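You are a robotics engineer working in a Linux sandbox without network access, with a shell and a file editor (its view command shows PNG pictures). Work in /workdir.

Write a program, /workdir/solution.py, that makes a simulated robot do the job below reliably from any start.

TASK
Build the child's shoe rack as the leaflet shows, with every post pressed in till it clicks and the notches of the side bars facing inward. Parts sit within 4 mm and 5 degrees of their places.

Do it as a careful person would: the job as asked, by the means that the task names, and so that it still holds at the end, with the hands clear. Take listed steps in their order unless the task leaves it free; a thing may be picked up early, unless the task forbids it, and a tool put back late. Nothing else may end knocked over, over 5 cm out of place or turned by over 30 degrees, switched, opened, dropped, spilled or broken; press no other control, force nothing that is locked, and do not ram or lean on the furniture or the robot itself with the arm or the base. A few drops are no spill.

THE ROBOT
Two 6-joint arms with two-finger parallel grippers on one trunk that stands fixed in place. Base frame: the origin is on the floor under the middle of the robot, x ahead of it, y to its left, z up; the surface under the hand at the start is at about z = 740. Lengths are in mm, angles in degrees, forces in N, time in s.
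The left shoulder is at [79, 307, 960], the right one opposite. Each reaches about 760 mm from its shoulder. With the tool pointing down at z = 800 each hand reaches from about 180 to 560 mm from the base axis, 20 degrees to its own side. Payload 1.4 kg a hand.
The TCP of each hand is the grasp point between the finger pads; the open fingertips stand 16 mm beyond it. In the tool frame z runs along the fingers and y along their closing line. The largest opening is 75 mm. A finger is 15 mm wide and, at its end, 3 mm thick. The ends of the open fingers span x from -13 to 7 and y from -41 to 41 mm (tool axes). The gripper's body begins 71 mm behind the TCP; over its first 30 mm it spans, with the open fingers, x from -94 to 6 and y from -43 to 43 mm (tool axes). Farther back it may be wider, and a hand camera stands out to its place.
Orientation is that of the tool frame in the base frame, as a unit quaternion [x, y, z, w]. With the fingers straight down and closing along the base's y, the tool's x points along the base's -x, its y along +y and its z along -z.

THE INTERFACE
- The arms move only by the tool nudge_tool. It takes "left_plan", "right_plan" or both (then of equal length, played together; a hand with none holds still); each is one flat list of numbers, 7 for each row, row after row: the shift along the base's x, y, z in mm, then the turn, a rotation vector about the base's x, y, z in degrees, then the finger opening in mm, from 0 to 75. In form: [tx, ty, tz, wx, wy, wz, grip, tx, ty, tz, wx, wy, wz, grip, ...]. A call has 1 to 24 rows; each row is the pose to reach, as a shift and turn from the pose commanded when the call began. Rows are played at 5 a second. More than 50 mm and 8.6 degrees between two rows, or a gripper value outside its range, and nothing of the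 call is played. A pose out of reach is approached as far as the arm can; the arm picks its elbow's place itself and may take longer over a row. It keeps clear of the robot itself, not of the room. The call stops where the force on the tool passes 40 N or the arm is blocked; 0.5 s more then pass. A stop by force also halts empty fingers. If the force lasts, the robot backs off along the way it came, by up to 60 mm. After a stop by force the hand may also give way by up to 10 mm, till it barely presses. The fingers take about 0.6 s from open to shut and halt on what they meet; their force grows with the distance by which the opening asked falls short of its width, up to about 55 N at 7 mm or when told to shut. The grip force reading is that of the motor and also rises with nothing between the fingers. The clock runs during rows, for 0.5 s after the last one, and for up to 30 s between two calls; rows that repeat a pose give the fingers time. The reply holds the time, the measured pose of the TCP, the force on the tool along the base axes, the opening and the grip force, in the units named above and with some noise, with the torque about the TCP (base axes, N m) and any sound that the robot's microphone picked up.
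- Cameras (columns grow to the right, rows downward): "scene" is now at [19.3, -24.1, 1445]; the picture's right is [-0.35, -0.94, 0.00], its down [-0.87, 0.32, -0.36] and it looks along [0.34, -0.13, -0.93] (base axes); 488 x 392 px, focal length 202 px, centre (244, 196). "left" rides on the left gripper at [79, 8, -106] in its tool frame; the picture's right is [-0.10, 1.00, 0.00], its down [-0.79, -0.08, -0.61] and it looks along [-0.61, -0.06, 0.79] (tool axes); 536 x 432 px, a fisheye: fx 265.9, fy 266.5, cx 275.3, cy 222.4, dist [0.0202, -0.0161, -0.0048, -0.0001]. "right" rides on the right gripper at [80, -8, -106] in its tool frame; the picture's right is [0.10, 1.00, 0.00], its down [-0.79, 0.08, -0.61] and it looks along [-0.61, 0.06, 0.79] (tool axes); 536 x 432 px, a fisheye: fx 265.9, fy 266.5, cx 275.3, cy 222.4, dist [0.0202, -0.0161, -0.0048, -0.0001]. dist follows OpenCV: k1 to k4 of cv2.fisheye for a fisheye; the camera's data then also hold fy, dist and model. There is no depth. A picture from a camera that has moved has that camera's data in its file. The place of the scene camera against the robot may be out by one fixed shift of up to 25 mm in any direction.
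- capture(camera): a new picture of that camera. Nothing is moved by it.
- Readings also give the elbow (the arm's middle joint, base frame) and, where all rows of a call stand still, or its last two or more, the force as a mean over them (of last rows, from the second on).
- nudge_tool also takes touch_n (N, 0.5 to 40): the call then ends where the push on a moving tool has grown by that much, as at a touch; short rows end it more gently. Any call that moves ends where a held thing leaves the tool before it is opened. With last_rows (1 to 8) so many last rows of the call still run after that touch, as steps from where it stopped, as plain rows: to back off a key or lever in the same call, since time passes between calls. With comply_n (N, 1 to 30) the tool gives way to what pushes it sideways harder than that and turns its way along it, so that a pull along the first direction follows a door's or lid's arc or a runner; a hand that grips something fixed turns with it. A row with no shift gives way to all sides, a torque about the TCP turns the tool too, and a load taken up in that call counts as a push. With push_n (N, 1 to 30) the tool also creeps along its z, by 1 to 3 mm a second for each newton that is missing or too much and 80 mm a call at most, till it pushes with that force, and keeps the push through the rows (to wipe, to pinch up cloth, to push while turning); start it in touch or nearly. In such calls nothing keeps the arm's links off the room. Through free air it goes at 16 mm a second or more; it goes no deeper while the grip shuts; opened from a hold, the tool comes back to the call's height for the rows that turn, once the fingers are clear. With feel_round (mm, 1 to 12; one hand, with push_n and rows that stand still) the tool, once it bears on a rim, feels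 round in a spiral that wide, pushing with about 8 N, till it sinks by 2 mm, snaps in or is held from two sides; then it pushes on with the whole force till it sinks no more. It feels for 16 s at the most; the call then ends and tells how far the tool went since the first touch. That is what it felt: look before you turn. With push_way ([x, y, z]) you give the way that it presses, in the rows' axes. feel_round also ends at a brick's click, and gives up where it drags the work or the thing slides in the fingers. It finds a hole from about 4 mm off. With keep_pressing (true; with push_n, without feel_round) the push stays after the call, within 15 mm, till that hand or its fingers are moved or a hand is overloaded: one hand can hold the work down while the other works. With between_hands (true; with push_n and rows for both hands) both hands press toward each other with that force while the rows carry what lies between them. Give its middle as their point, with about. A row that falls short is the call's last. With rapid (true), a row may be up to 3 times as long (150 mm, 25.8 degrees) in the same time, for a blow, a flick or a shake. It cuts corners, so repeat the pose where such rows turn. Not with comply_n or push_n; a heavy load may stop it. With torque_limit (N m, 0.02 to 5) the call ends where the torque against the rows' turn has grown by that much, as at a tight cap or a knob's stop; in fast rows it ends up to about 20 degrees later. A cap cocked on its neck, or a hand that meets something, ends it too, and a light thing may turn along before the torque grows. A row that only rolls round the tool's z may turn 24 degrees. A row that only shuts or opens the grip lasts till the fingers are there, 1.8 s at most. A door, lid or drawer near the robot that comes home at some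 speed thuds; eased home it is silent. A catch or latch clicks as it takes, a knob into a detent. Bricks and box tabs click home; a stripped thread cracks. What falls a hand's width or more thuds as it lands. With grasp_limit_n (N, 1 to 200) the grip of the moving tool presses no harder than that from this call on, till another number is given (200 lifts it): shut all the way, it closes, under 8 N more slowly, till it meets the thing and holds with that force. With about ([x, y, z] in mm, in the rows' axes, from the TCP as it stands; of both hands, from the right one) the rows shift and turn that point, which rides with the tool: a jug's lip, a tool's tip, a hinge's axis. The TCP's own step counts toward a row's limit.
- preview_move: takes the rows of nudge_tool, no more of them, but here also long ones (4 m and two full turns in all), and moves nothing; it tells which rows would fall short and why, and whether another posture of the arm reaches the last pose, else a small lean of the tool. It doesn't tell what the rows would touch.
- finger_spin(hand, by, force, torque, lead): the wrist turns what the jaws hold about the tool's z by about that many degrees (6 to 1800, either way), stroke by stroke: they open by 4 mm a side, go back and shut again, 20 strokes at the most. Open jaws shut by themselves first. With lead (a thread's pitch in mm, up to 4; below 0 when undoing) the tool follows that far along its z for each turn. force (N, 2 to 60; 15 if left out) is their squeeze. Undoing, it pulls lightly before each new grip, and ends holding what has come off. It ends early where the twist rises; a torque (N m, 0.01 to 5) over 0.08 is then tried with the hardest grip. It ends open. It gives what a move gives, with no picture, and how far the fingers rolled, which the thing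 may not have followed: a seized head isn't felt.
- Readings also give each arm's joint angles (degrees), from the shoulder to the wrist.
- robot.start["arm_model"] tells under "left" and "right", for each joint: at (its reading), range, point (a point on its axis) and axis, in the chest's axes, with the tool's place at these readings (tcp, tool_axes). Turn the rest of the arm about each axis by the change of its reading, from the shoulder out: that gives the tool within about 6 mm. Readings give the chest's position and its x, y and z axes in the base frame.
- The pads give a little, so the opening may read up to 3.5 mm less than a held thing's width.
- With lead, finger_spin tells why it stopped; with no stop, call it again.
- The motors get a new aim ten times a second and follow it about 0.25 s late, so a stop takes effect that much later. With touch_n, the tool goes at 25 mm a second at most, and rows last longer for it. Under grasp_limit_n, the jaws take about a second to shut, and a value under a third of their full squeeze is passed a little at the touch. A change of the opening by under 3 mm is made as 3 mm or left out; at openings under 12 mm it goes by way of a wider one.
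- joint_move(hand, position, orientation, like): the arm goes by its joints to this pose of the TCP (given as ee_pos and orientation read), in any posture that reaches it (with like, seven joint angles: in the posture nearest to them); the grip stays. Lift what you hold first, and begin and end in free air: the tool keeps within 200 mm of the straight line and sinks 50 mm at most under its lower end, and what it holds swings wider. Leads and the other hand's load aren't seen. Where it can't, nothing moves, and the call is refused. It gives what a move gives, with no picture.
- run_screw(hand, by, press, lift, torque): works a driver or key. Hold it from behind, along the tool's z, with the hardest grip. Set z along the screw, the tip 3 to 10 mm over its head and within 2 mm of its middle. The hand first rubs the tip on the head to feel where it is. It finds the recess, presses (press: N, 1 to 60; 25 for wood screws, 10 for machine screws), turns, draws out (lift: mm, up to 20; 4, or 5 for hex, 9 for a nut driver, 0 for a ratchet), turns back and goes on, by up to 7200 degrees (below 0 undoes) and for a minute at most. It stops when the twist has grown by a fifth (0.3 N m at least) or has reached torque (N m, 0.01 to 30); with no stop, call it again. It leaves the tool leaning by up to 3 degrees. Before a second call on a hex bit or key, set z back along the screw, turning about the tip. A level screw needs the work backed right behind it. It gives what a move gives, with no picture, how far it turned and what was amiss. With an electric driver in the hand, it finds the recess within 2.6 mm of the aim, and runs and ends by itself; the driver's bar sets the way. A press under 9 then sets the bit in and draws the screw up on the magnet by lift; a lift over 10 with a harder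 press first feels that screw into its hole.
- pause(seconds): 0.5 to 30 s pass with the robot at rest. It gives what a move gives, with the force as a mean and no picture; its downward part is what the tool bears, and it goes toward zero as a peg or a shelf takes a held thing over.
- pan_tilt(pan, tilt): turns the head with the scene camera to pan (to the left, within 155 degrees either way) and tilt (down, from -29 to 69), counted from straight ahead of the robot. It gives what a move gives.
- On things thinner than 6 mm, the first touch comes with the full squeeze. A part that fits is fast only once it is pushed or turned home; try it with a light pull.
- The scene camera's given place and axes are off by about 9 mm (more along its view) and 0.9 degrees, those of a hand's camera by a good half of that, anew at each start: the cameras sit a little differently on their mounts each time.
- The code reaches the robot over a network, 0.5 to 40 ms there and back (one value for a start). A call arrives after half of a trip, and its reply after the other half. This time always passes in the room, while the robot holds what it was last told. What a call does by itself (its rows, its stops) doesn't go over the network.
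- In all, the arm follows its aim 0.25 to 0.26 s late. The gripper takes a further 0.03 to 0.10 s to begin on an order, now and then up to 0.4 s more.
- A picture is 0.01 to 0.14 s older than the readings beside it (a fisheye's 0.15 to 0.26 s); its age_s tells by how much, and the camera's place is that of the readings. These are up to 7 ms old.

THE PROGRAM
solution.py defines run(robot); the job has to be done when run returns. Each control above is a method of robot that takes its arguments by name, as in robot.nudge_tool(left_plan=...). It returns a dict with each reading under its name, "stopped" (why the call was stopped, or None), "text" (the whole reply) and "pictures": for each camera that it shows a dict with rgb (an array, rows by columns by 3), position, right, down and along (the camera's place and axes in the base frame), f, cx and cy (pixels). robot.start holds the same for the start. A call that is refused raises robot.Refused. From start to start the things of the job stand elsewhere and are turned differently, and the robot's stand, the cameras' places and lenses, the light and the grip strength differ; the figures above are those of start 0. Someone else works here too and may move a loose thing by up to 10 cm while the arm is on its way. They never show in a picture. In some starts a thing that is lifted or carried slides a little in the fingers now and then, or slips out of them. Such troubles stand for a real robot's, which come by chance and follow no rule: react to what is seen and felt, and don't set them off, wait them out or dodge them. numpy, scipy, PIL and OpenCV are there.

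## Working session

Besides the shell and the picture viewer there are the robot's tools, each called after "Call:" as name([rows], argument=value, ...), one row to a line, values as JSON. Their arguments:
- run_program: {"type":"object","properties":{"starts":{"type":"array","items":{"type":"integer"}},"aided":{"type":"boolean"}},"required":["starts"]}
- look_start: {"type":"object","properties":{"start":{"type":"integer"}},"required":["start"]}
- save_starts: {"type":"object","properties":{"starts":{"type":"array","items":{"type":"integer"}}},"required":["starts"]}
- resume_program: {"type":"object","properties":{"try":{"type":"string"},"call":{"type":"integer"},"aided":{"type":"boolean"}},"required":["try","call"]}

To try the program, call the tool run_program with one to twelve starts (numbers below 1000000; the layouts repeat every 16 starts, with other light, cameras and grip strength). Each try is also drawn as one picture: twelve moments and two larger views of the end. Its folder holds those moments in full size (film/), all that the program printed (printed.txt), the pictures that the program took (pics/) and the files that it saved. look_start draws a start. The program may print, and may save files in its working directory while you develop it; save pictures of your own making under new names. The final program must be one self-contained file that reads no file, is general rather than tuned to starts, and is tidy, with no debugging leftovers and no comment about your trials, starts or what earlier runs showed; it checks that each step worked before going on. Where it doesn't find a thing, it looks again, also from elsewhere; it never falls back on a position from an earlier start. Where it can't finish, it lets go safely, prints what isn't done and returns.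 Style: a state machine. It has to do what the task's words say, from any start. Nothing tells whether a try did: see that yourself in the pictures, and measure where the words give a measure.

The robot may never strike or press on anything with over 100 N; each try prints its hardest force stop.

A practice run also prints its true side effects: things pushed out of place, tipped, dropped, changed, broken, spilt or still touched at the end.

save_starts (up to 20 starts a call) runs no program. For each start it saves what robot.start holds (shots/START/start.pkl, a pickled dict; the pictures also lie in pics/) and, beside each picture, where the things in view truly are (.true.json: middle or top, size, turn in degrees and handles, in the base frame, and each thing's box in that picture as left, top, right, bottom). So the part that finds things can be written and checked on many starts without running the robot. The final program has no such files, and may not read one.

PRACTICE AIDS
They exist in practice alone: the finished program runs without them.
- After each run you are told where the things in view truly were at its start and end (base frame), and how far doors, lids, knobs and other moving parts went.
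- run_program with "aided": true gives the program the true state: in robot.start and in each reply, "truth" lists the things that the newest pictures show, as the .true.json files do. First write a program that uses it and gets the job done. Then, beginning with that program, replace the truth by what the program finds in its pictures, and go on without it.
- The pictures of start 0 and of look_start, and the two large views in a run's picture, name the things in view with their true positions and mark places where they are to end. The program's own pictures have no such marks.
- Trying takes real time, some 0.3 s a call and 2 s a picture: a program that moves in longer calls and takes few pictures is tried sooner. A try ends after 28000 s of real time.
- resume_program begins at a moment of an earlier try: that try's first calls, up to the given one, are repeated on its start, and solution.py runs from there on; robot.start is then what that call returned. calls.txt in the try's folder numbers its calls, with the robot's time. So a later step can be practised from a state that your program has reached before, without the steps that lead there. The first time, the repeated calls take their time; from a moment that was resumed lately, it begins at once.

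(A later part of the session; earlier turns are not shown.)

```bash
cd /workdir/dev; cat > layouts.py <<'E'
from common import *
def layout(s):
    T={}
    for c in('scene','left','right'):
        for t in json.load(open(f'/workdir/shots/{s}/pics/000_{c}.true.json'))['things']: T[t['name'],tuple(t['centre'])]=t
    T=list(T.values()); g=lambda n:[t for t in T if t['name']==n]
    out={}
    sh=g('bottom shelf')[0]; out['shelf']=at(*sh['centre'][:2],TABLE)@turn('z',sh['yaw']%180)
    P=np.array([t['centre'][:2] for t in g('rack post')]); R=np.array([t['centre'] for t in g('rack rail')])
    st=pickle.load(open(f'/workdir/shots/{s}/start.pkl','rb')); b=Belief(st); sg=Sight(b)
    for h in HANDS: b.moved(h,np.array(st[h+'_joint angles'])[JOINTS]*DEG,np.zeros(6),75)
    v=sg.view('scene',st['pictures']['scene']); c=[sg.locate(v,b.things[1],*p) for p in sg.candidates(v,BLOCK,(150,750))]; f=max(c,key=lambda x:x[0]); B=(b.camera('scene')@f[1].pose)
    B=at(*B[:2,3],TABLE)@turn('z',heading(B[:3,0]))
    for _ in range(3):
        H=np.array([(B@x)[:2,3] for x in STORES[BLOCK][1]]); i=norm(P[:,None]-H).argmin(1); B[:2,3]+=(P-H[i]).mean(0)
    out['block']=B; on=R[R[:,2]>750]; out['holder']=at(on[0,0],on[:,1].max()-100,TABLE)
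    out['loose rails']=[at(*t['centre'])@turn('z',t['yaw'])@turn('y',90) for t in g('rack rail') if t['centre'][2]<750]
    for k,n in(('middle','middle side bar'),('top','top side bar')): out[k]=[at(*t['centre'][:2],TABLE)@turn('z',t['yaw']) for t in g(n)]
    b.shelf.pose=out['shelf']; out['wall']=sg.back_of_table(v)
    print(s,len(P),'%.0f'%norm(P-H[i]).max(),len(R),len(out['middle']),len(out['top']),out['wall']-[on[0,0],on[0,0],sh['centre'][1]],out['holder'][:2,3],B[:2,3],np.ptp(on[:,1]))
    out['wall'][:2]=on[0,0]+np.array([235,170])
    return out
pickle.dump([layout(s) for s in range(16)],open('layouts.pkl','wb'))
E
python layouts.py; cat > fake.py <<'E'
from common import *
import traceback
LAY=pickle.load(open('/workdir/dev/layouts.pkl','rb'))
class Fake:
    class Refused(Exception): pass
    def __init__(s,n):
        s.start=pickle.load(open(f'/workdir/shots/{n}/start.pkl','rb')); s.k={h:Kinematics(s.start,h) for h in HANDS}
        s.q={h:np.array(s.start[h+'_joint angles'])[JOINTS]*DEG for h in HANDS}; s.cmd={h:s.k[h].forward(s.q[h]) for h in HANDS}; s.w={h:75. for h in HANDS}; s.calls=s.pics=s.rows=0; s.pressing=False; s.worst=(99,); s.rng=np.random.default_rng(n)
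    def capture(s,camera): s.pics+=1; return {'pictures':s.start['pictures']}
    def nudge_tool(s,**kw):
        (k,plan),=kw.items(); h=k[:-5]; rows=np.reshape(plan,(-1,7)); s.calls+=1; s.rows+=len(rows); kin=s.k[h]; arm=s.job.arms[h]; last=s.cmd[h]; b=s.job.belief
        assert len(rows)<=24 and np.isfinite(rows).all()
        noise=s.rng.normal(0,.35,3)
        for r in rows:
            T=pose(expm(r[3:6]*DEG)@s.cmd[h][:3,:3],s.cmd[h][:3,3]+r[:3]+noise); d=between(last,T); last=T
            assert norm(d[:3])<50 and norm(d[3:])<8.6*DEG,d
            a=kin.inverse(T)
            if kin.margin(a)<-0.5 and (np.isnan(a).any() or np.minimum(a-kin.limits[:,0],kin.limits[:,1]-a).min()<0): print('   ROW OUT OF REACH',s.job.state,h,a/DEG); a=np.nan_to_num(a,nan=0)+np.isnan(a)*s.q[h]
            f=Arm.FRICTION+np.eye(6)[1]*.085*DEG*abs(kin.weight_torque(s.q[h])[1]); a=a-(arm.rest(s.q[h])-arm.middle-s.q[h])
            if not s.pressing: s.q[h]=np.clip(s.q[h],a-f,a+f)
            if s.job.room.low is not None and not s.pressing:
                m=s.job.move; ig=[m.part] if m and not m.part.hand==h else []
                c=s.job.room.clearance(h,s.q[h]+b.joint_error(h,s.q[h],arm.sides),s.w[h],None,ig)
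                if c<s.worst[0]: s.worst=(round(float(c)),s.job.state,s.job.seat.name,h)
        s.cmd[h]=last; g=rows[-1,6]
        if g>0: s.w[h]=g
        elif s.w[h]>28:
            p=s.job.move.part; y=np.abs(s.k[h].forward(s.q[h])[:3,1]@b.where(p)[:3,:3]); s.w[h]=(p.kind.width if p.kind.round or y[0]>y[2] else 25)-3
        r={'text':'','stopped':None}
        for h in HANDS:
            T=s.k[h].forward(s.q[h]); q=np.zeros(7); q[JOINTS]=s.q[h]/DEG
            r.update({h+'_joint angles':q,h+'_ee_pos':T[:3,3],h+'_orientation':Rotation.from_matrix(T[:3,:3]).as_quat(),h+'_grip_width':s.w[h]})
        return r
def run(n,flip=0,verbose=False,prepare=None):
    L=LAY[n]; rb=Fake(n); job=rb.job=Job(rb); b=job.belief; t0=time.time(); log=[]
    def discover(view,depths):
        if b.shelf.pose is None: b.put(b.shelf,L['shelf'],spread(1,.1))
        elif b.things[1].pose is None:
            for t,k in zip(b.things[1:3],('block','holder')):
                b.put(t,L[k],spread(1,.1)); kind,slots,d=STORES[t.kind]
                for p,x in zip(b.of(kind),slots[::-1]): b.put(p,t.pose@x,d,t)
            for p,x in zip(b.of(RAIL)[::-1],L['loose rails']): b.put(p,x,spread(1,.1))
            for kind,k in((MIDDLE_BAR,'middle'),(TOP_BAR,'top')):
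                for i,(p,x) in enumerate(zip(b.of(kind),L[k])): b.put(p,x@turn('z',180*(flip>>i&1)),spread(1,.1))
            if prepare: prepare(job)
    def follow(view,t):
        X=inv(b.camera(view.name))@b.where(t); P,o=job.sight.outline(view,t.kind,X,job.sight.surroundings(view.name,thing=t))
        if len(P)<12: return
        uv,nn,mv=view.linearise(X,P,o); J=(nn[:,None]@mv)[:,0]; H=J.T@J*4*min(1,80/len(J)); H=np.linalg.inv(np.eye(6)+H@(spread([.9,.9,.3],.15) if t.kind is RAIL else spread(.2,.15)))@H
        b.observe_thing(view.name,t,Fit(X,H,np.zeros(6),1,len(P))); t.seen+=1
    job.sight.discover=discover; job.sight.follow=follow; job.sight.back_of_table=lambda v:L['wall']; job.sight.find_fingers=lambda h,v:True
    for a in job.arms.values():
        def press(q,p,f,a=a): rb.pressing=True; Arm.press(a,q,p,f); a.clicks+=1
        def relax(q,a=a): Arm.relax(a,q); rb.pressing=False
        a.press,a.relax=press,relax
    for name in 'survey choose search pick carry hand_over set_down fit secure press inspect recover finish'.split():
        def wrap(name=name,f=getattr(job,name)):
            job.state=name; t=time.time(); m=job.move
            if name in('pick','hand_over','set_down','fit'): log.append((job.seat.kind.name[0].upper() if name=='pick' else '')+name[0]+m.hand[0]+('%.0f'%m.cost if name in('pick','fit') else ''))
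            r=f()
            if verbose: print('  ',job.seat.name,name,'%.1fs'%(time.time()-t),rb.calls,rb.pics,job.move and (job.move.hand,round(job.move.cost,1),job.move.tool[:3,3],job.move.tool[:3,2]))
            return r
        setattr(job,name,wrap)
    try: job.run()
    except Exception: traceback.print_exc()
    print(f'L{n}',f'{time.time()-t0:.0f}s calls',rb.calls,'pics',rb.pics,'rows',rb.rows,'worst',rb.worst,' '.join(log),flush=True)
    return job
if __name__=='__main__':
    for a in sys.argv[2:]: run(int(a),int(sys.argv[1][0]),'v' in sys.argv[1])
E
export OMP_NUM_THREADS=1; timeout 550 python fake.py 0v 4 2>&1 | grep -v " secure \| carry " | cut -c1-150 | head -90
```

```text
0 5 1 6 2 2 [239.5 172.  -60. ] [ 325. -459.] [443.4  200.02] 200.0
1 5 58 6 2 2 [248.5 188.5 -82.5] [ 371. -244.] [427.93 406.82] 200.0
2 5 1 6 2 2 [247.5 187.5 -62.5] [ 324. -302.] [455.14 350.39] 200.0
3 5 1 6 2 2 [ 223.5   78.5 -140. ] [ 475. -408.] [581.86 234.27] 200.0
4 5 0 6 2 2 [ 242.   142.  -167.5] [ 475. -359.] [591.08 261.08] 200.0
5 5 1 6 2 2 [237.  174.5 -32.5] [ 325. -409.] [463.5 250. ] 200.0
6 5 40 6 2 2 [ 231.5  339.  -212.5] [ 475. -259.] [595.84 392.09] 200.0
7 5 59 6 2 2 [221.5 159.  -72.5] [ 375. -399.] [453.1  324.71] 160.0
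8 5 1 6 2 2 [237.5 222.5 -37.5] [ 424. -323.] [562.02 331.32] 200.0
9 5 1 6 2 2 [ 256.   116.  -112.5] [ 413. -325.] [552.61 333.96] 200.0
10 5 0 6 2 2 [249.  181.5  77.5] [ 371. -422.] [489.88 255.99] 200.0
11 5 55 6 2 2 [ 259.  119. -215.] [ 460. -382.] [533.25 306.7 ] 200.0
12 5 69 6 2 2 [260.  190.  -62.5] [ 316. -316.] [368.69 405.08] 200.0
13 5 71 6 2 2 [ 263.5  346.  -220. ] [ 471. -376.] [505.52 283.64] 200.0
14 5 0 6 2 2 [258.5 141.  -77.5] [ 417. -322.] [528.42 328.56] 200.0
15 5 59 6 2 2 [253.5 186.  -42.5] [ 364. -330.] [554.7  313.71] 200.0
Traceback (most recent call last):
  File "/workdir/dev/fake.py", line 64, in run
    try: job.run()
         ~~~~~~~^^
  File "/workdir/dev/lib.py", line 1694, in run
    state = getattr(self, state)()
  File "/workdir/dev/fake.py", line 60, in wrap
    r=f()
  File "/workdir/dev/lib.py", line 1996, in fit
    self.watch(watcher, part, place(), eyes)
    ~~~~~~~~~~^^^^^^^^^^^^^^^^^^^^^^^^^^^^^^
  File "/workdir/dev/lib.py", line 1804, in watch
    return self.look_at(hand, points, 210, self.belief.tool(OTHER[hand])[:3, 1], unlike)
           ~~~~~~~~~~~~^^^^^^^^^^^^^^^^^^^^^^^^^^^^^^^^^^^^^^^^^^^^^^^^^^^^^^^^^^^^^^^^^
  File "/workdir/dev/lib.py", line 1762, in look_at
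    self.reach(hand, T, WIDE)
    ~~~~~~~~~~^^^^^^^^^^^^^^^
  File "/workdir/dev/lib.py", line 1721, in reach
    arm.travel([*vias, q[0]])
    ~~~~~~~~~~^^^^^^^^^^^^^^^
  File "/workdir/dev/lib.py", line 1371, in travel
    self.play(aims + aims[-1:], 0.3)
    ~~~~~~~~~^^^^^^^^^^^^^^^^^^^^^^^
  File "/workdir/dev/lib.py", line 1307, in play
    self.send(rows[i:i + 24])
    ~~~~~~~~~^^^^^^^^^^^^^^^^
  File "/workdir/dev/lib.py", line 1319, in send
    reply = self.robot.nudge_tool(**{self.hand + "_plan": np.ravel(plan).tolist()})
  File "/workdir/dev/fake.py", line 16, in nudge_tool
    assert norm(d[:3])<50 and norm(d[3:])<8.6*DEG,d
           ^^^^^^^^^^^^^^^^^^^^^^^^^^^^^^^^^^^^^^
AssertionError: [-10.21 -12.57 -31.75   0.14  -0.04  -0.05]
   lower far left post survey 1.3s 8 7 None
   lower far left post choose 0.1s 8 7 ('left', np.float64(0.9), array([560.67, 337.27, 846.  ]), array([ 0.48, -0.13, -0.87]))
   lower far left post pick 0.3s 13 8 ('left', np.float64(0.9), array([560.67, 337.27, 846.  ]), array([ 0.48, -0.13, -0.87]))
   lower far left post fit 0.9s 19 11 ('left', np.float64(0.6), array([536.33, 107.07, 845.14]), array([ 0.4 ,  0.3 , -0.87]))
   lower far right post choose 0.2s 23 11 ('left', np.float64(6.7), array([560.92, 287.27, 846.  ]), array([ 0.48, -0.13, -0.87]))
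   lower far right post pick 0.3s 27 12 ('left', np.float64(6.7), array([560.92, 287.27, 846.  ]), array([ 0.48, -0.13, -0.87]))
   lower far right post hand_over 0.5s 35 14 ('left', np.float64(6.5), array([ 344.77,   38.1 , 1146.98]), array([ 0.43, -0.87,  0.25]))
L4 4s calls 37 pics 15 rows 379 worst (13, 'pick', 'lower far left post', 'left') Ppl1 fl1 Ppl7 hl fr0
```

```bash
cd /workdir && ls -la . src dev runs && wc -l src/*.py
```

```text
.:
total 48
drwxr-xr-x  9 agent agent 4096 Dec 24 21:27 .
drwxr-xr-x 22 root  root  4096 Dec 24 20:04 ..
-rw-r--r--  1 agent agent  253 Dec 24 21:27 build.py
drwxr-xr-x  3 agent agent 4096 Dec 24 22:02 dev
-rw-r--r--  1 agent agent  589 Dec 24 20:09 mont.py
drwxr-xr-x  2 agent agent 4096 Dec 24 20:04 pics
drwxr-xr-x 16 agent agent 4096 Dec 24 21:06 runs
drwxr-xr-x 18 agent agent 4096 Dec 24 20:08 shots
-rw-r--r--  1 agent agent   67 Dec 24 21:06 solution.py
drwxr-xr-x  3 agent agent 4096 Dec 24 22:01 src
drwxr-xr-x  3 agent agent 4096 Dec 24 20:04 start0
drwxr-xr-x  2 agent agent 4096 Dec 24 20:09 v

dev:
total 312
drwxr-xr-x 3 agent agent   4096 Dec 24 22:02 .
drwxr-xr-x 9 agent agent   4096 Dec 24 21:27 ..
-rw-r--r-- 1 agent agent   3962 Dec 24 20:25 Ts.pkl
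drwxr-xr-x 2 agent agent   4096 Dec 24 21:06 __pycache__
-rw-r--r-- 1 agent agent   2263 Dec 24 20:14 base0.py
-rw-r--r-- 1 agent agent   5042 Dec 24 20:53 base1.py
-rw-r--r-- 1 agent agent    489 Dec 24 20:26 cal4_left.pkl
-rw-r--r-- 1 agent agent    489 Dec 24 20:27 cal4_right.pkl
-rw-r--r-- 1 agent agent   1655 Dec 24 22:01 common.py
-rw-r--r-- 1 agent agent   4110 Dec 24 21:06 exp2.py
-rw-r--r-- 1 agent agent   4932 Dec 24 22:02 fake.py
-rw-r--r-- 1 agent agent   1982 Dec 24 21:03 fing.pkl
-rw-r--r-- 1 agent agent   1946 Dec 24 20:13 kin.py
-rw-r--r-- 1 agent agent  19562 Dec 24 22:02 layouts.pkl
-rw-r--r-- 1 agent agent   1762 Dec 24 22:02 layouts.py
-rw-r--r-- 1 agent agent 107379 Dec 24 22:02 lib.py
-rw-r--r-- 1 agent agent   1136 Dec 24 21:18 plot.py
-rw-r--r-- 1 agent agent   4056 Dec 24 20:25 shp0.py
-rw-r--r-- 1 agent agent    767 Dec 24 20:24 t1.py
-rw-r--r-- 1 agent agent    396 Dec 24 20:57 t10.py
-rw-r--r-- 1 agent agent   1441 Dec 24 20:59 t11.py
-rw-r--r-- 1 agent agent   3941 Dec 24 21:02 t12.py
-rw-r--r-- 1 agent agent    753 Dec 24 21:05 t13.py
-rw-r--r-- 1 agent agent   1608 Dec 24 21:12 t14.py
-rw-r--r-- 1 agent agent   1013 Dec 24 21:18 t15.py
-rw-r--r-- 1 agent agent   1601 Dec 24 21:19 t16.py
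-rw-r--r-- 1 agent agent   1019 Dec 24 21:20 t17.py
-rw-r--r-- 1 agent agent    774 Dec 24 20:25 t2.py
-rw-r--r-- 1 agent agent   1075 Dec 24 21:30 t20.py
-rw-r--r-- 1 agent agent   1709 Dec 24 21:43 t21.py
-rw-r--r-- 1 agent agent   1854 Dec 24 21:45 t22.py
-rw-r--r-- 1 agent agent    670 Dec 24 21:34 t23.py
-rw-r--r-- 1 agent agent    232 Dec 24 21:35 t24.py
-rw-r--r-- 1 agent agent   1050 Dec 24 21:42 t25.py
-rw-r--r-- 1 agent agent    795 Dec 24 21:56 t26.py
-rw-r--r-- 1 agent agent   1870 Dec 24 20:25 t3.py
-rw-r--r-- 1 agent agent   2354 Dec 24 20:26 t4.py
-rw-r--r-- 1 agent agent   1280 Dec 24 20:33 t5.py
-rw-r--r-- 1 agent agent   2022 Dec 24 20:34 t6.py
-rw-r--r-- 1 agent agent   1996 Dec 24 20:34 t7.py
-rw-r--r-- 1 agent agent   1418 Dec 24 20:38 t8.py
-rw-r--r-- 1 agent agent    939 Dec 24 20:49 t9.py
-rw-r--r-- 1 agent agent   6797 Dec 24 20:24 trk0.py
-rw-r--r-- 1 agent agent   1626 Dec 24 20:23 vis0.py

runs:
total 64
drwxr-xr-x 16 agent agent 4096 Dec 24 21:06 .
drwxr-xr-x  9 agent agent 4096 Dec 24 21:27 ..
drwxr-xr-x  3 agent agent 4096 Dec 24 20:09 002_start7
drwxr-xr-x  4 agent agent 4096 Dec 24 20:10 003_start4
drwxr-xr-x  4 agent agent 4096 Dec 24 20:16 004_start4
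drwxr-xr-x  4 agent agent 4096 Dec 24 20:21 005_start4
drwxr-xr-x  4 agent agent 4096 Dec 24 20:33 006_start4
drwxr-xr-x  4 agent agent 4096 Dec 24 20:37 007_start4
drwxr-xr-x  4 agent agent 4096 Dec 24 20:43 008_start4
drwxr-xr-x  4 agent agent 4096 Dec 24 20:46 009_start4
drwxr-xr-x  4 agent agent 4096 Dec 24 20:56 010_start4
drwxr-xr-x  4 agent agent 4096 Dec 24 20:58 011_start4
drwxr-xr-x  4 agent agent 4096 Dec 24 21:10 012_start0
drwxr-xr-x  4 agent agent 4096 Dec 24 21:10 012_start14
drwxr-xr-x  4 agent agent 4096 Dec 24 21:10 012_start3
drwxr-xr-x  4 agent agent 4096 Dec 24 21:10 012_start9

src:
total 136
drwxr-xr-x 3 agent agent  4096 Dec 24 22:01 .
drwxr-xr-x 9 agent agent  4096 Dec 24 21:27 ..
drwxr-xr-x 2 agent agent  4096 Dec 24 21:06 __pycache__
-rw-r--r-- 1 agent agent  7698 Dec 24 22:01 a_geometry.py
-rw-r--r-- 1 agent agent 13768 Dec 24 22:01 b_shapes.py
-rw-r--r-- 1 agent agent  9343 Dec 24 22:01 c_belief.py
-rw-r--r-- 1 agent agent 24688 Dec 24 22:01 d_sight.py
-rw-r--r-- 1 agent agent  5646 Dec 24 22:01 e_room.py
-rw-r--r-- 1 agent agent  9293 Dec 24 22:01 f_arm.py
-rw-r--r-- 1 agent agent 13082 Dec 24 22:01 g_plan.py
-rw-r--r-- 1 agent agent 23847 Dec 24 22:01 h_job.py
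   223 src/a_geometry.py
   258 src/b_shapes.py
   206 src/c_belief.py
   422 src/d_sight.py
   104 src/e_room.py
   191 src/f_arm.py
   221 src/g_plan.py
   498 src/h_job.py
  2123 total
```

```bash
cd /workdir && cat src/a_geometry.py src/b_shapes.py
```

```text
"""Builds the child's shoe rack with two soft arms and their hand cameras.

Lengths are in mm, forces in N and angles in radians unless a name or a call says degrees.
Poses are 4 x 4 matrices in the base frame; small changes of pose are twists (shift, turn).
"""
import collections
import functools
import itertools
import re

import cv2
import numpy as np
from scipy.ndimage import gaussian_filter1d, maximum_filter
from scipy.spatial.transform import Rotation

HANDS = ("left", "right")
OTHER = {"left": "right", "right": "left"}
TABLE = 740.0
DEG = np.pi / 180
UP = np.array([0.0, 0.0, 1.0])


class Trouble(Exception):
    """A step did not work; the state machine decides what to try next."""


# ---------------------------------------------------------------- geometry

def norm(v):
    return np.linalg.norm(v, axis=-1)


def unit(v):
    v = np.asarray(v, float)
    return v / (norm(v)[..., None] + 1e-12)


def hat(w):
    return np.array([[0, -w[2], w[1]], [w[2], 0, -w[0]], [-w[1], w[0], 0.0]])


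def expm(w):
    angle = np.sqrt(w[0] ** 2 + w[1] ** 2 + w[2] ** 2)
    if angle < 1e-12:
        return np.eye(3)
    K = hat(np.asarray(w) / angle)
    return np.eye(3) + np.sin(angle) * K + (1 - np.cos(angle)) * K @ K


def logm(R):
    return Rotation.from_matrix(R).as_rotvec()


def pose(R, p):
    T = np.eye(4)
    T[:3, :3], T[:3, 3] = R, p
    return T


def at(x, y=0.0, z=0.0):
    return pose(np.eye(3), [x, y, z])


def turn(axis, degrees):
    return pose(expm(degrees * DEG * np.eye(3)["xyz".index(axis)]), 0)


def twist(d):
    return pose(expm(d[3:]), d[:3])


def inv(T):
    R = T[:3, :3].T
    return pose(R, -R @ T[:3, 3])


def apply(T, P):
    return np.asarray(P, float) @ np.swapaxes(T[..., :3, :3], -1, -2) + (T[:3, 3] if T.ndim == 2 else T[..., None, :3, 3])


def shifted(T, d):
    T = T.copy()
    T[..., :3, 3] += d
    return T


def adjoint(T):
    """Takes a twist from the axes of T to those of the base."""
    A = np.zeros((6, 6))
    A[:3, :3] = A[3:, 3:] = T[:3, :3]
    A[:3, 3:] = hat(T[:3, 3]) @ T[:3, :3]
    return A


def between(A, B):
    """Shift and turn, in base axes, that lead from pose A to pose B."""
    return np.r_[B[:3, 3] - A[:3, 3], logm(B[:3, :3] @ A[:3, :3].T)]


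def spread(shift, degrees):
    """Covariance of a twist from its standard deviations along and about the three axes."""
    return np.diag(np.r_[np.broadcast_to(shift, 3), np.broadcast_to(degrees, 3) * DEG] ** 2)


def carried(covariance, frame, T):
    """The covariance of a twist in the axes of the frame, as that of pose T in its own axes."""
    A = adjoint(inv(T) @ frame)
    return A @ covariance @ A.T


def local(A, B):
    """The twist, in the axes of A, that leads to B."""
    return between(np.eye(4), inv(A) @ B)


def aligned(a, b):
    """The smallest turn that takes direction a to direction b."""
    axis = np.cross(a, b)
    return pose(expm(unit(axis) * np.arctan2(norm(axis), a @ b)), 0)


def tool(p, azimuth=0.0, tilt=0.0):
    """A hand at p that points down, tilted toward the azimuth (both in degrees)."""
    return at(*p) @ turn("z", azimuth) @ turn("y", 180 - tilt)


def heading(v):
    return np.arctan2(v[1], v[0]) / DEG


# ---------------------------------------------------------------- kinematics

JOINTS = [0, 1, 3, 4, 5, 6]


def turned(axis, angle, v):
    """Vectors v turned about a unit axis, for arrays of angles."""
    c, s = np.cos(angle)[..., None], np.sin(angle)[..., None]
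    return v * c + np.cross(axis, v) * s + axis * (np.sum(axis * v, -1)[..., None] * (1 - c))


def angle_about(axis, a, b):
    """The angle about the axis that takes a to b."""
    along = np.sum(a * axis, -1) * np.sum(b * axis, -1)
    return np.arctan2(np.sum(axis * np.cross(a, b), -1), np.sum(a * b, -1) - along)


class Kinematics:
    """One arm: a swivel, three parallel pitch joints and two crossing wrist joints."""

    def __init__(self, start, hand):
        model, chest = start["arm_model"][hand], np.array(start["chest position"])
        self.home = np.array(model["at"])[JOINTS] * DEG
        self.limits = np.array(model["range"])[JOINTS] * DEG
        self.points = np.array(model["point"])[JOINTS] + chest
        self.axes = unit(np.array(model["axis"])[JOINTS])
        axes = Rotation.from_matrix(np.array(model["tool_axes"]).T).as_matrix()
        self.tcp = pose(axes, model["tcp"] + chest)
        p, a = self.points, self.axes
        self.wrist = p[5] + a[5] * ((p[4] - p[5]) @ a[5])

    def frames(self, q):
        """How each link has moved from its home pose: (..., 6, 4, 4)."""
        q = np.asarray(q) - self.home
        out = np.zeros(q.shape + (4, 4))
        T = np.eye(4)
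        for i in range(6):
            K = hat(self.axes[i])
            R = np.eye(3) + np.sin(q[..., i, None, None]) * K + (1 - np.cos(q[..., i, None, None])) * (K @ K)
            E = np.zeros(R.shape[:-2] + (4, 4))
            E[..., :3, :3], E[..., :3, 3], E[..., 3, 3] = R, self.points[i] - R @ self.points[i], 1
            T = out[..., i, :, :] = T @ E
        return out

    def forward(self, q):
        return self.frames(q)[..., 5, :, :] @ self.tcp

    def joint_lines(self, q):
        F = self.frames(q)
        R = F[..., :3, :3]
        return (R @ self.points[..., None])[..., 0] + F[..., :3, 3], (R @ self.axes[..., None])[..., 0]

    def jacobian(self, q, point):
        """Motion of a point that rides with the tool, and the tool's turn, for each joint."""
        p, a = self.joint_lines(q)
        return np.swapaxes(np.concatenate([np.cross(a, np.asarray(point)[..., None, :] - p), a], -1), -1, -2)

    def weight_torque(self, q):
        """About what each joint bears of the arm's weight, in N m."""
        p, a = self.joint_lines(q)
        hand = p[5] + 0.35 * (self.forward(q)[:3, 3] - p[5])
        masses = [(1, (p[1] + p[2]) / 2, 1.2), (2, (p[2] + p[3]) / 2, 1.0), (3, p[4], 0.45), (4, p[5], 0.4),
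                  (5, hand, 0.7)]
        return sum(np.sum(a * np.cross(c - p, -0.00981 * m * UP), 1) * (np.arange(6) <= link) for link, c, m in masses)

    def inverse(self, T):
        """Joint angles for an array of tool poses; NaN where the arm is too short."""
        p, a = self.points, self.axes
        M = T @ inv(self.tcp)
        R = M[..., :3, :3]
        wrist = R @ self.wrist + M[..., :3, 3] - p[0]
        q1 = angle_about(a[0], self.wrist - p[0], wrist)
        wrist, roll = turned(a[0], -q1, wrist) + p[0], turned(a[0], -q1, R @ a[5])
        yaw = unit(np.cross(a[1], roll)) * np.sign(np.cross(a[1], a[5]) @ a[4])
        pitch = angle_about(a[1], a[4], yaw)
        q5 = angle_about(yaw, turned(a[1], pitch, a[5]), roll)
        q6 = angle_about(roll, yaw, turned(a[0], -q1, R @ a[4]))
        flat = np.eye(3) - np.outer(a[1], a[1])
        goal = (wrist - turned(a[1], pitch, self.wrist - p[3]) - p[1]) @ flat
        upper, fore = (p[2] - p[1]) @ flat, (p[3] - p[2]) @ flat
        cos = (np.sum(goal ** 2, -1) - upper @ upper - fore @ fore) / (2 * norm(upper) * norm(fore))
        bend = angle_about(a[1], upper, fore)
        q3 = np.sign(bend) * np.arccos(np.where(np.abs(cos) < 1, cos, np.nan)) - bend
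        q2 = angle_about(a[1], upper + turned(a[1], q3, fore), goal)
        q = self.home + np.stack([q1, q2, q3, pitch - q2 - q3, q5, q6], -1)
        middle = self.limits.mean(1)
        return (q - middle + np.pi) % (2 * np.pi) - np.pi + middle

    def margin(self, q):
        """Distance to the nearest end of a joint's range, in degrees; a straight elbow counts as one."""
        limits = self.limits.copy()
        limits[2, 0] = 22 * DEG
        return np.nan_to_num(np.minimum(q - limits[:, 0], limits[:, 1] - q).min(-1) / DEG, nan=-90.0)
# ---------------------------------------------------------------- shapes

RING = np.array([[np.cos(a), np.sin(a), 0] for a in np.arange(24) * np.pi / 12])


def spaced(a, b, step):
    """Points spread evenly between a and b, the ends left out."""
    a, b = np.asarray(a, float), np.asarray(b, float)
    n = max(1, int(norm(b - a) / step))
    return a + (np.arange(n)[:, None] + 0.5) / n * (b - a)


def cast_balls(balls, eye, rays):
    """How far each ray goes till it meets each ball (x, y, z, r)."""
    offset = balls[:, :3] - eye
    along = rays @ offset.T
    square = along ** 2 - np.sum(offset ** 2, 1) + balls[:, 3] ** 2
    depth = np.sqrt(np.maximum(square, 0))
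    return np.where((square > 0) & (along + depth > 0), along - depth, np.inf)


class Shape:
    """Boxes (x0, x1, y0, y1, z0, z1), tubes (x, y, z0, z1, r), domes (x, y, z, r, height), dark holes (x, y, z, r)."""

    def __init__(self, boxes=(), tubes=(), domes=(), holes=(), step=5.0):
        self.boxes = np.array(boxes, float).reshape(-1, 3, 2)
        self.tubes = np.array(tubes, float).reshape(-1, 5)
        self.domes = np.array(domes, float).reshape(-1, 5)
        self.holes = np.array(holes, float).reshape(-1, 4)
        self.step = step
        lines = []
        for box, axis, i, j in itertools.product(self.boxes, range(3), range(2), range(2)):
            ends = box.T.copy()
            ends[:, axis - 1], ends[:, axis - 2] = box[axis - 1, i], box[axis - 2, j]
            lines.append((spaced(*ends, step), np.eye(3)[axis]))
        for x, y, z0, z1, r in self.tubes:
            lines += [(RING * r + [x, y, z], np.cross(UP, RING)) for z in (z0, z1)]
        self.lines = lines
        self.points = np.vstack([p for p, _ in lines] + [[[x, y, z + h]] for x, y, z, _, h in self.domes])
        self.low, self.high = self.points.min(0), self.points.max(0)
        self.ball = np.r_[self.low + self.high, norm(self.high - self.low)] / 2
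        self.corners = np.array(list(itertools.product(*zip(self.low, self.high))))

    def outline(self, eye, focal):
        """Points of the silhouette seen from the eye, with the direction that leads out of it."""
        lines = list(self.lines)
        for x, y, z0, z1, r in self.tubes:
            toward = np.r_[eye[:2] - [x, y], 0]
            spread = np.arccos(min(r / (norm(toward) + 1e-9), 1))
            for side in (-spread, spread):
                foot = r * unit(turned(UP, side, toward)) + [x, y, 0]
                lines.append((spaced(foot + z0 * UP, foot + z1 * UP, 3), UP))
        for x, y, z, r, height in self.domes:
            size = np.array([r, r, height])
            toward = (eye - [x, y, z]) / size
            ring = apply(aligned(UP, unit(toward)), RING)
            rim = toward / (toward @ toward) + np.sqrt(max(1 - 1 / (toward @ toward), 0)) * ring
            lines.append((rim * size + [x, y, z], np.cross(toward, ring) * size))
        points = np.vstack([p for p, _ in lines])
        rays = points - eye
        out = unit(np.cross(np.vstack([np.broadcast_to(d, p.shape) for p, d in lines]), rays))
        a, b = (self.cast(eye, unit(rays + k * out)) for k in (-0.05, 0.05))
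        edge = (np.isinf(a) ^ np.isinf(b)) & (np.abs(np.minimum(a, b) - norm(rays)) < 5)
        points, rays, out = points[edge], rays[edge], np.where(np.isinf(a)[:, None], -out, out)[edge]
        pixel = out * norm(rays)[:, None] / focal
        clear = np.isinf(self.cast(eye, unit(rays + 2.5 * pixel))) & np.isfinite(self.cast(eye, unit(rays - 2 * pixel)))
        return points[clear], out[clear]

    def cast(self, eye, rays):
        """How far each ray goes till it meets the shape; inf if it never does."""
        rays = np.where(np.abs(rays) < 1e-9, 1e-9, rays)
        ends = (self.boxes - eye[:, None]) / rays[:, None, :, None]
        enter, leave = np.minimum(ends[..., 0], ends[..., 1]).max(2), np.maximum(ends[..., 0], ends[..., 1]).min(2)
        hits = [np.where((enter < leave) & (enter > 0), enter, np.inf)]
        offset = eye[:2] - self.tubes[:, :2]
        a, b = np.sum(rays[:, :2] ** 2, 1)[:, None], rays[:, :2] @ offset.T
        root = np.sqrt(np.maximum(b * b - a * (np.sum(offset ** 2, 1) - self.tubes[:, 4] ** 2), 0))
        z0, z1 = ((self.tubes[:, i] - eye[2]) / rays[:, 2:] for i in (2, 3))
        enter, leave = np.maximum((-b - root) / a, np.minimum(z0, z1)), np.minimum((root - b) / a, np.maximum(z0, z1))
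        hits.append(np.where((enter < leave) & (enter > 0), enter, np.inf))
        for x, y, z, r, height in self.domes:
            squash = np.array([1, 1, r / height])
            ball = np.array([[x, y, z * squash[2], r]])
            hits.append(cast_balls(ball, eye * squash, unit(rays * squash)) / norm(rays * squash)[:, None])
        return np.hstack(hits).min(1)

    def shows_hole(self, eye, rays):
        found = np.zeros(len(rays), bool)
        for x, y, z, r in self.holes:
            found |= norm(eye[:2] + rays[:, :2] * (z - eye[2]) / (rays[:, 2:] + 1e-9) - [x, y]) < r
        return found

    def distance(self, points):
        beyond = np.abs(points[:, None] - self.boxes.mean(2)) - (self.boxes[..., 1] - self.boxes[..., 0]) / 2
        tubes = self.tubes.copy()
        tubes[:, 3] = self.high[2]
        around = np.stack([norm(points[:, None, :2] - tubes[:, :2]) - tubes[:, 4],
                           np.maximum(tubes[:, 2] - points[:, 2:], points[:, 2:] - tubes[:, 3])], -1)
        return np.hstack([norm(np.maximum(d, 0)) + np.minimum(d.max(2), 0) for d in (beyond, around)]).min(1)


class Rod(Shape):
    """A glossy rod along z, of which a band of the given half width stands out in a picture."""

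    def __init__(self, radius, length, band):
        super().__init__(tubes=[(0, 0, -length / 2, length / 2, radius)])
        self.radius, self.half, self.band = radius, length / 2, band

    def outline(self, eye, focal):
        toward = unit(eye * [1, 1, 0])
        side = np.cross(UP, toward)
        axis = spaced((3 - self.half) * UP, (self.half - 3) * UP, self.half / 24)
        points, out = [axis + self.band * side, axis - self.band * side], [0 * axis + side, 0 * axis - side]
        for end in (-UP, UP):
            across = np.linspace(-0.6, 0.6, 6)[:, None] * self.band / self.radius
            facing = across * side + np.sqrt(1 - across ** 2) * toward
            points.append(self.radius * facing + self.half * end)
            square = unit(np.cross(np.cross(UP, facing), points[-1] - eye))
            out.append(square * np.sign(square @ end)[:, None])
        return np.vstack(points), np.vstack(out)


# ---------------------------------------------------------------- the parts, as the leaflet's kit has them

SOCKET_X, SOCKET_Y, NOTCH_PITCH = 155.8, 72.5, 40.5
SOCKETS = [(x, y) for x in (-SOCKET_X, SOCKET_X) for y in (-SOCKET_Y, SOCKET_Y)]
POST_MIDDLE, STOREY, BAR_FOOT, RAIL_MIDDLE = 67.0, 122.0, 108.0, 133.0
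GROOVES = np.arange(-100, 101, 40)


class Kind:
    """A kind of thing: its shape and colour, its long axis, and the ways in which it can lie on the table.

    Its footprint is made of rectangles (x, y, half length, half breadth); its solid is a plainer shape to keep clear of.
    """

    def __init__(self, name, shape, colour, axis, rests, width=0.0, weight=0.0, footprint=None, solid=None):
        self.name, self.shape, self.colour, self.rests = name, shape, colour, rests
        self.width, self.weight = width, weight
        self.axis = np.eye(3)["xyz".index(axis)]
        self.round = isinstance(shape, Rod)
        size = shape.high - shape.low
        self.length, self.breadth = size @ self.axis, np.median(size)
        self.ends = shape.ball[:3] + np.outer([-0.5, 0.5], self.axis * (self.length - self.breadth))
        self.balls = np.array([np.r_[p, self.breadth / 2] for p in np.linspace(*self.ends, int(self.length / 16))])
        self.solid = solid or shape
        self.footprint = np.array(footprint or [(0, 0, self.length / 2, self.breadth / 2)])


def bar_shape(capped):
    """A side bar along y; its notches open upward and toward +x."""
    cuts = [-61] + [y + d for y in (-NOTCH_PITCH, 0, NOTCH_PITCH) for d in (-7.25, 7.25)] + [61]
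    boxes = [(-9.2, 9.2, -61, 61, 8.4, 19), (-9.2, -6, -61, 61, 19, 33.7)]
    boxes += [(-6, 9.2, y0, y1, 19, 33.7) for y0, y1 in zip(cuts[::2], cuts[1::2])]
    ends = (-SOCKET_Y, SOCKET_Y)
    if capped:
        return Shape(boxes, [(0, y, 0, 31.5, 12.5) for y in ends], [(0, y, 30, 12.9, 8.4) for y in ends], step=3)
    return Shape(boxes, [(0, y, 0, 40, 12.5) for y in ends], holes=[(0, y, 40, 11) for y in ends], step=3)


def shelf_shape():
    boxes = [(x - 9, x + 9, -62.5, 62.5, 4.5, 19.5) for x in (-SOCKET_X, SOCKET_X)]
    boxes += [(-150, 150, y - 11.5, y + 11.5, 11.5, 17.5) for y in np.arange(-1.5, 2) * 32.1]
    return Shape(boxes, [(x, y, 7, 26, 12.5) for x, y in SOCKETS], holes=[(x, y, 26, 11) for x, y in SOCKETS], step=7)


def holder_shape():
    boxes = [(x - 10, x + 10, -120, 120, 0, 12) for x in (-110, 110)] + [(-100, 100, -10, 10, 0, 4)]
    boxes += [(x - 10, x + 10, y - 2.5, y + 2.5, 12, 20) for x in (-110, 110) for y in np.r_[GROOVES - 9, GROOVES + 9]]
    return Shape(boxes, step=7)


def bar_rests(height):
    lying = [at(0, 0, 12.5) @ turn("z", -90) @ turn("y", roll) @ at(0, 0, -height / 2) for roll in (90, -90)]
    return [turn("z", -90)] + lying


SHELF = Kind("shelf", shelf_shape(), "teal", "x", [np.eye(4)])
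BLOCK = Kind("post block", Shape([(-46.3, 46.3, -100, 100, 0, 30)], step=6), "wood", "y", [turn("z", -90)])
HOLDER = Kind("rail holder", holder_shape(), "wood", "x", [np.eye(4)],
              footprint=[(-110, 0, 10, 120), (110, 0, 10, 120), (0, 0, 100, 10)],
              solid=Shape([(-120, -100, -120, 120, 0, 20), (100, 120, -120, 120, 0, 20), (-100, 100, -10, 10, 0, 4)]))
POST = Kind("post", Rod(8, 118, 7.3), "black", "z", [at(0, 0, 8) @ turn("y", 90)], 16, 0.25)
RAIL = Kind("rail", Rod(6, 320, 5.4), "silver", "z", [at(0, 0, 6) @ turn("y", 90)], 12, 0.6)
MIDDLE_BAR = Kind("middle bar", bar_shape(False), "teal", "y", bar_rests(40), 18.4, 0.4)
TOP_BAR = Kind("top bar", bar_shape(True), "orange", "y", bar_rests(38), 18.4, 0.4)
BARS = (MIDDLE_BAR, TOP_BAR)
KIT = [SHELF, BLOCK, HOLDER] + [POST] * 8 + [MIDDLE_BAR] * 2 + [TOP_BAR] * 2 + [RAIL] * 6
SEATED = spread(0.3, 0.3)
STORES = {BLOCK: (POST, [at(x, y, POST_MIDDLE) for x in (-25, 25) for y in (-75, -25, 25, 75)], spread([0.4, 0.4, 0.3], 0.6)),
          HOLDER: (RAIL, [at(0, y, 18) @ turn("y", 90) for y in GROOVES], spread([0.2, 0.5, 0.5], 0.1))}


# ---------------------------------------------------------------- the robot's own shape

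MOUNTS = {"left": pose(expm(np.radians([-28.44, -31.35, 91.78])), [78.85, 7.82, -105.57]),
          "right": pose(expm(np.radians([-30.6, -27.74, 81.11])), [79.26, -7.82, -106.42])}
FINGER = np.array([  # z, thickness, bevel of the inner face, x of the back edge
    [-71, 10, 3, -50], [-45, 22, 2.9, -50], [-42, 20.24, 2.78, -47.77], [-32, 16.14, 2.15, -40.6],
    [-20, 11.09, 1.43, -32.88], [-9, 6.84, 0.8, -26.06], [-2, 5.71, 0.31, -21.54], [6, 4.24, 0.05, -15.89],
    [13, 3.13, 0.11, -9.23], [16, 2.79, 0, -6.4]])
FINGER_FRONT = 5.7
WIDE = 75.0


def finger_at(z):
    return [np.interp(z, FINGER[:, 0], FINGER[:, i]) for i in (1, 2, 3)]


def finger_edges():
    """The three edges of each wide open finger that its camera sees."""
    z = np.r_[15.5, 15, 14, np.arange(13, -42, -1.5)]
    thickness, bevel, back = finger_at(z)
    front = FINGER_FRONT + 0 * z
    return np.array([np.c_[x, side * (WIDE / 2 + y), z] for side in (-1, 1)
                     for x, y in ((front, thickness), (front, bevel), (back, 0 * z))])


@functools.lru_cache(maxsize=None)
def hand_balls(opening):
    """Balls (x, y, z, r) in tool axes that fill the hand, and the room that each is to be given."""
    balls = []
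    for side, z in itertools.product((-1, 1), (14.4, 7, -2, -11, -21, -33, -46, -61)):
        thickness, _, back = finger_at(z)
        r = thickness / 2 + 0.2
        balls += [(x, side * (opening + thickness) / 2, z, r, max(0, -z / 12))
                  for x in np.linspace(back + r, FINGER_FRONT - r, 3)]
    balls += [(x, y, -86, 17, 8) for x in (-79, -56, -32, -9) for y in (-28, 0, 28)]
    balls += [(-44, 0, z, 36, 12) for z in (-125, -160, -195)]
    balls += [(15, 0, -112, 12, 8), (40, 0, -120, 12, 8), (65, 0, -126, 12, 8), (86, 0, -115, 21, 8)]
    return np.array(balls)[:, :4], np.array(balls)[:, 4]


def moved_balls(T, balls):
    centres = apply(T, balls[:, :3])
    return np.concatenate([centres, np.broadcast_to(balls[:, 3:], centres.shape[:-1] + (1,))], -1)


def ball_gaps(a, b):
    """The least gap between two sets of balls."""
    squares = np.sum(a[..., None, :3] ** 2, -1) + np.sum(b[..., None, :, :3] ** 2, -1)
    squares = squares - 2 * a[..., :3] @ np.swapaxes(b[..., :3], -1, -2)
    return (np.sqrt(np.maximum(squares, 0)) - a[..., 3:] - b[..., None, :, 3]).min((-2, -1))


LINK_BALLS, UPPER_ARM = 13, 7


def arm_balls(kin, q, opening):
    """The balls of the hand and then, from the wrist to the foot, those of the links; with their room."""
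    points, _ = kin.joint_lines(q)
    shoulder, elbow, wrist, yaw = (points[..., i, :] for i in (1, 2, 3, 4))
    centres = [yaw] + [wrist + k * (elbow - wrist) for k in (0, 0.2, 0.4, 0.6, 0.8)]
    centres += [elbow + k * (shoulder - elbow) for k in (0, 0.2, 0.4, 0.6, 0.8, 1)] + [shoulder - 40 * UP]
    radii = np.array([42, 42, 40, 45, 50, 55, 55, 45, 42, 42, 42, 50, 50.0])
    links = np.concatenate([np.stack(centres, -2), np.broadcast_to(radii[:, None], q.shape[:-1] + (LINK_BALLS, 1))], -1)
    balls, room = hand_balls(round(opening))
    return np.concatenate([moved_balls(kin.forward(q), balls), links], -2), np.r_[room, [15] * LINK_BALLS]
```

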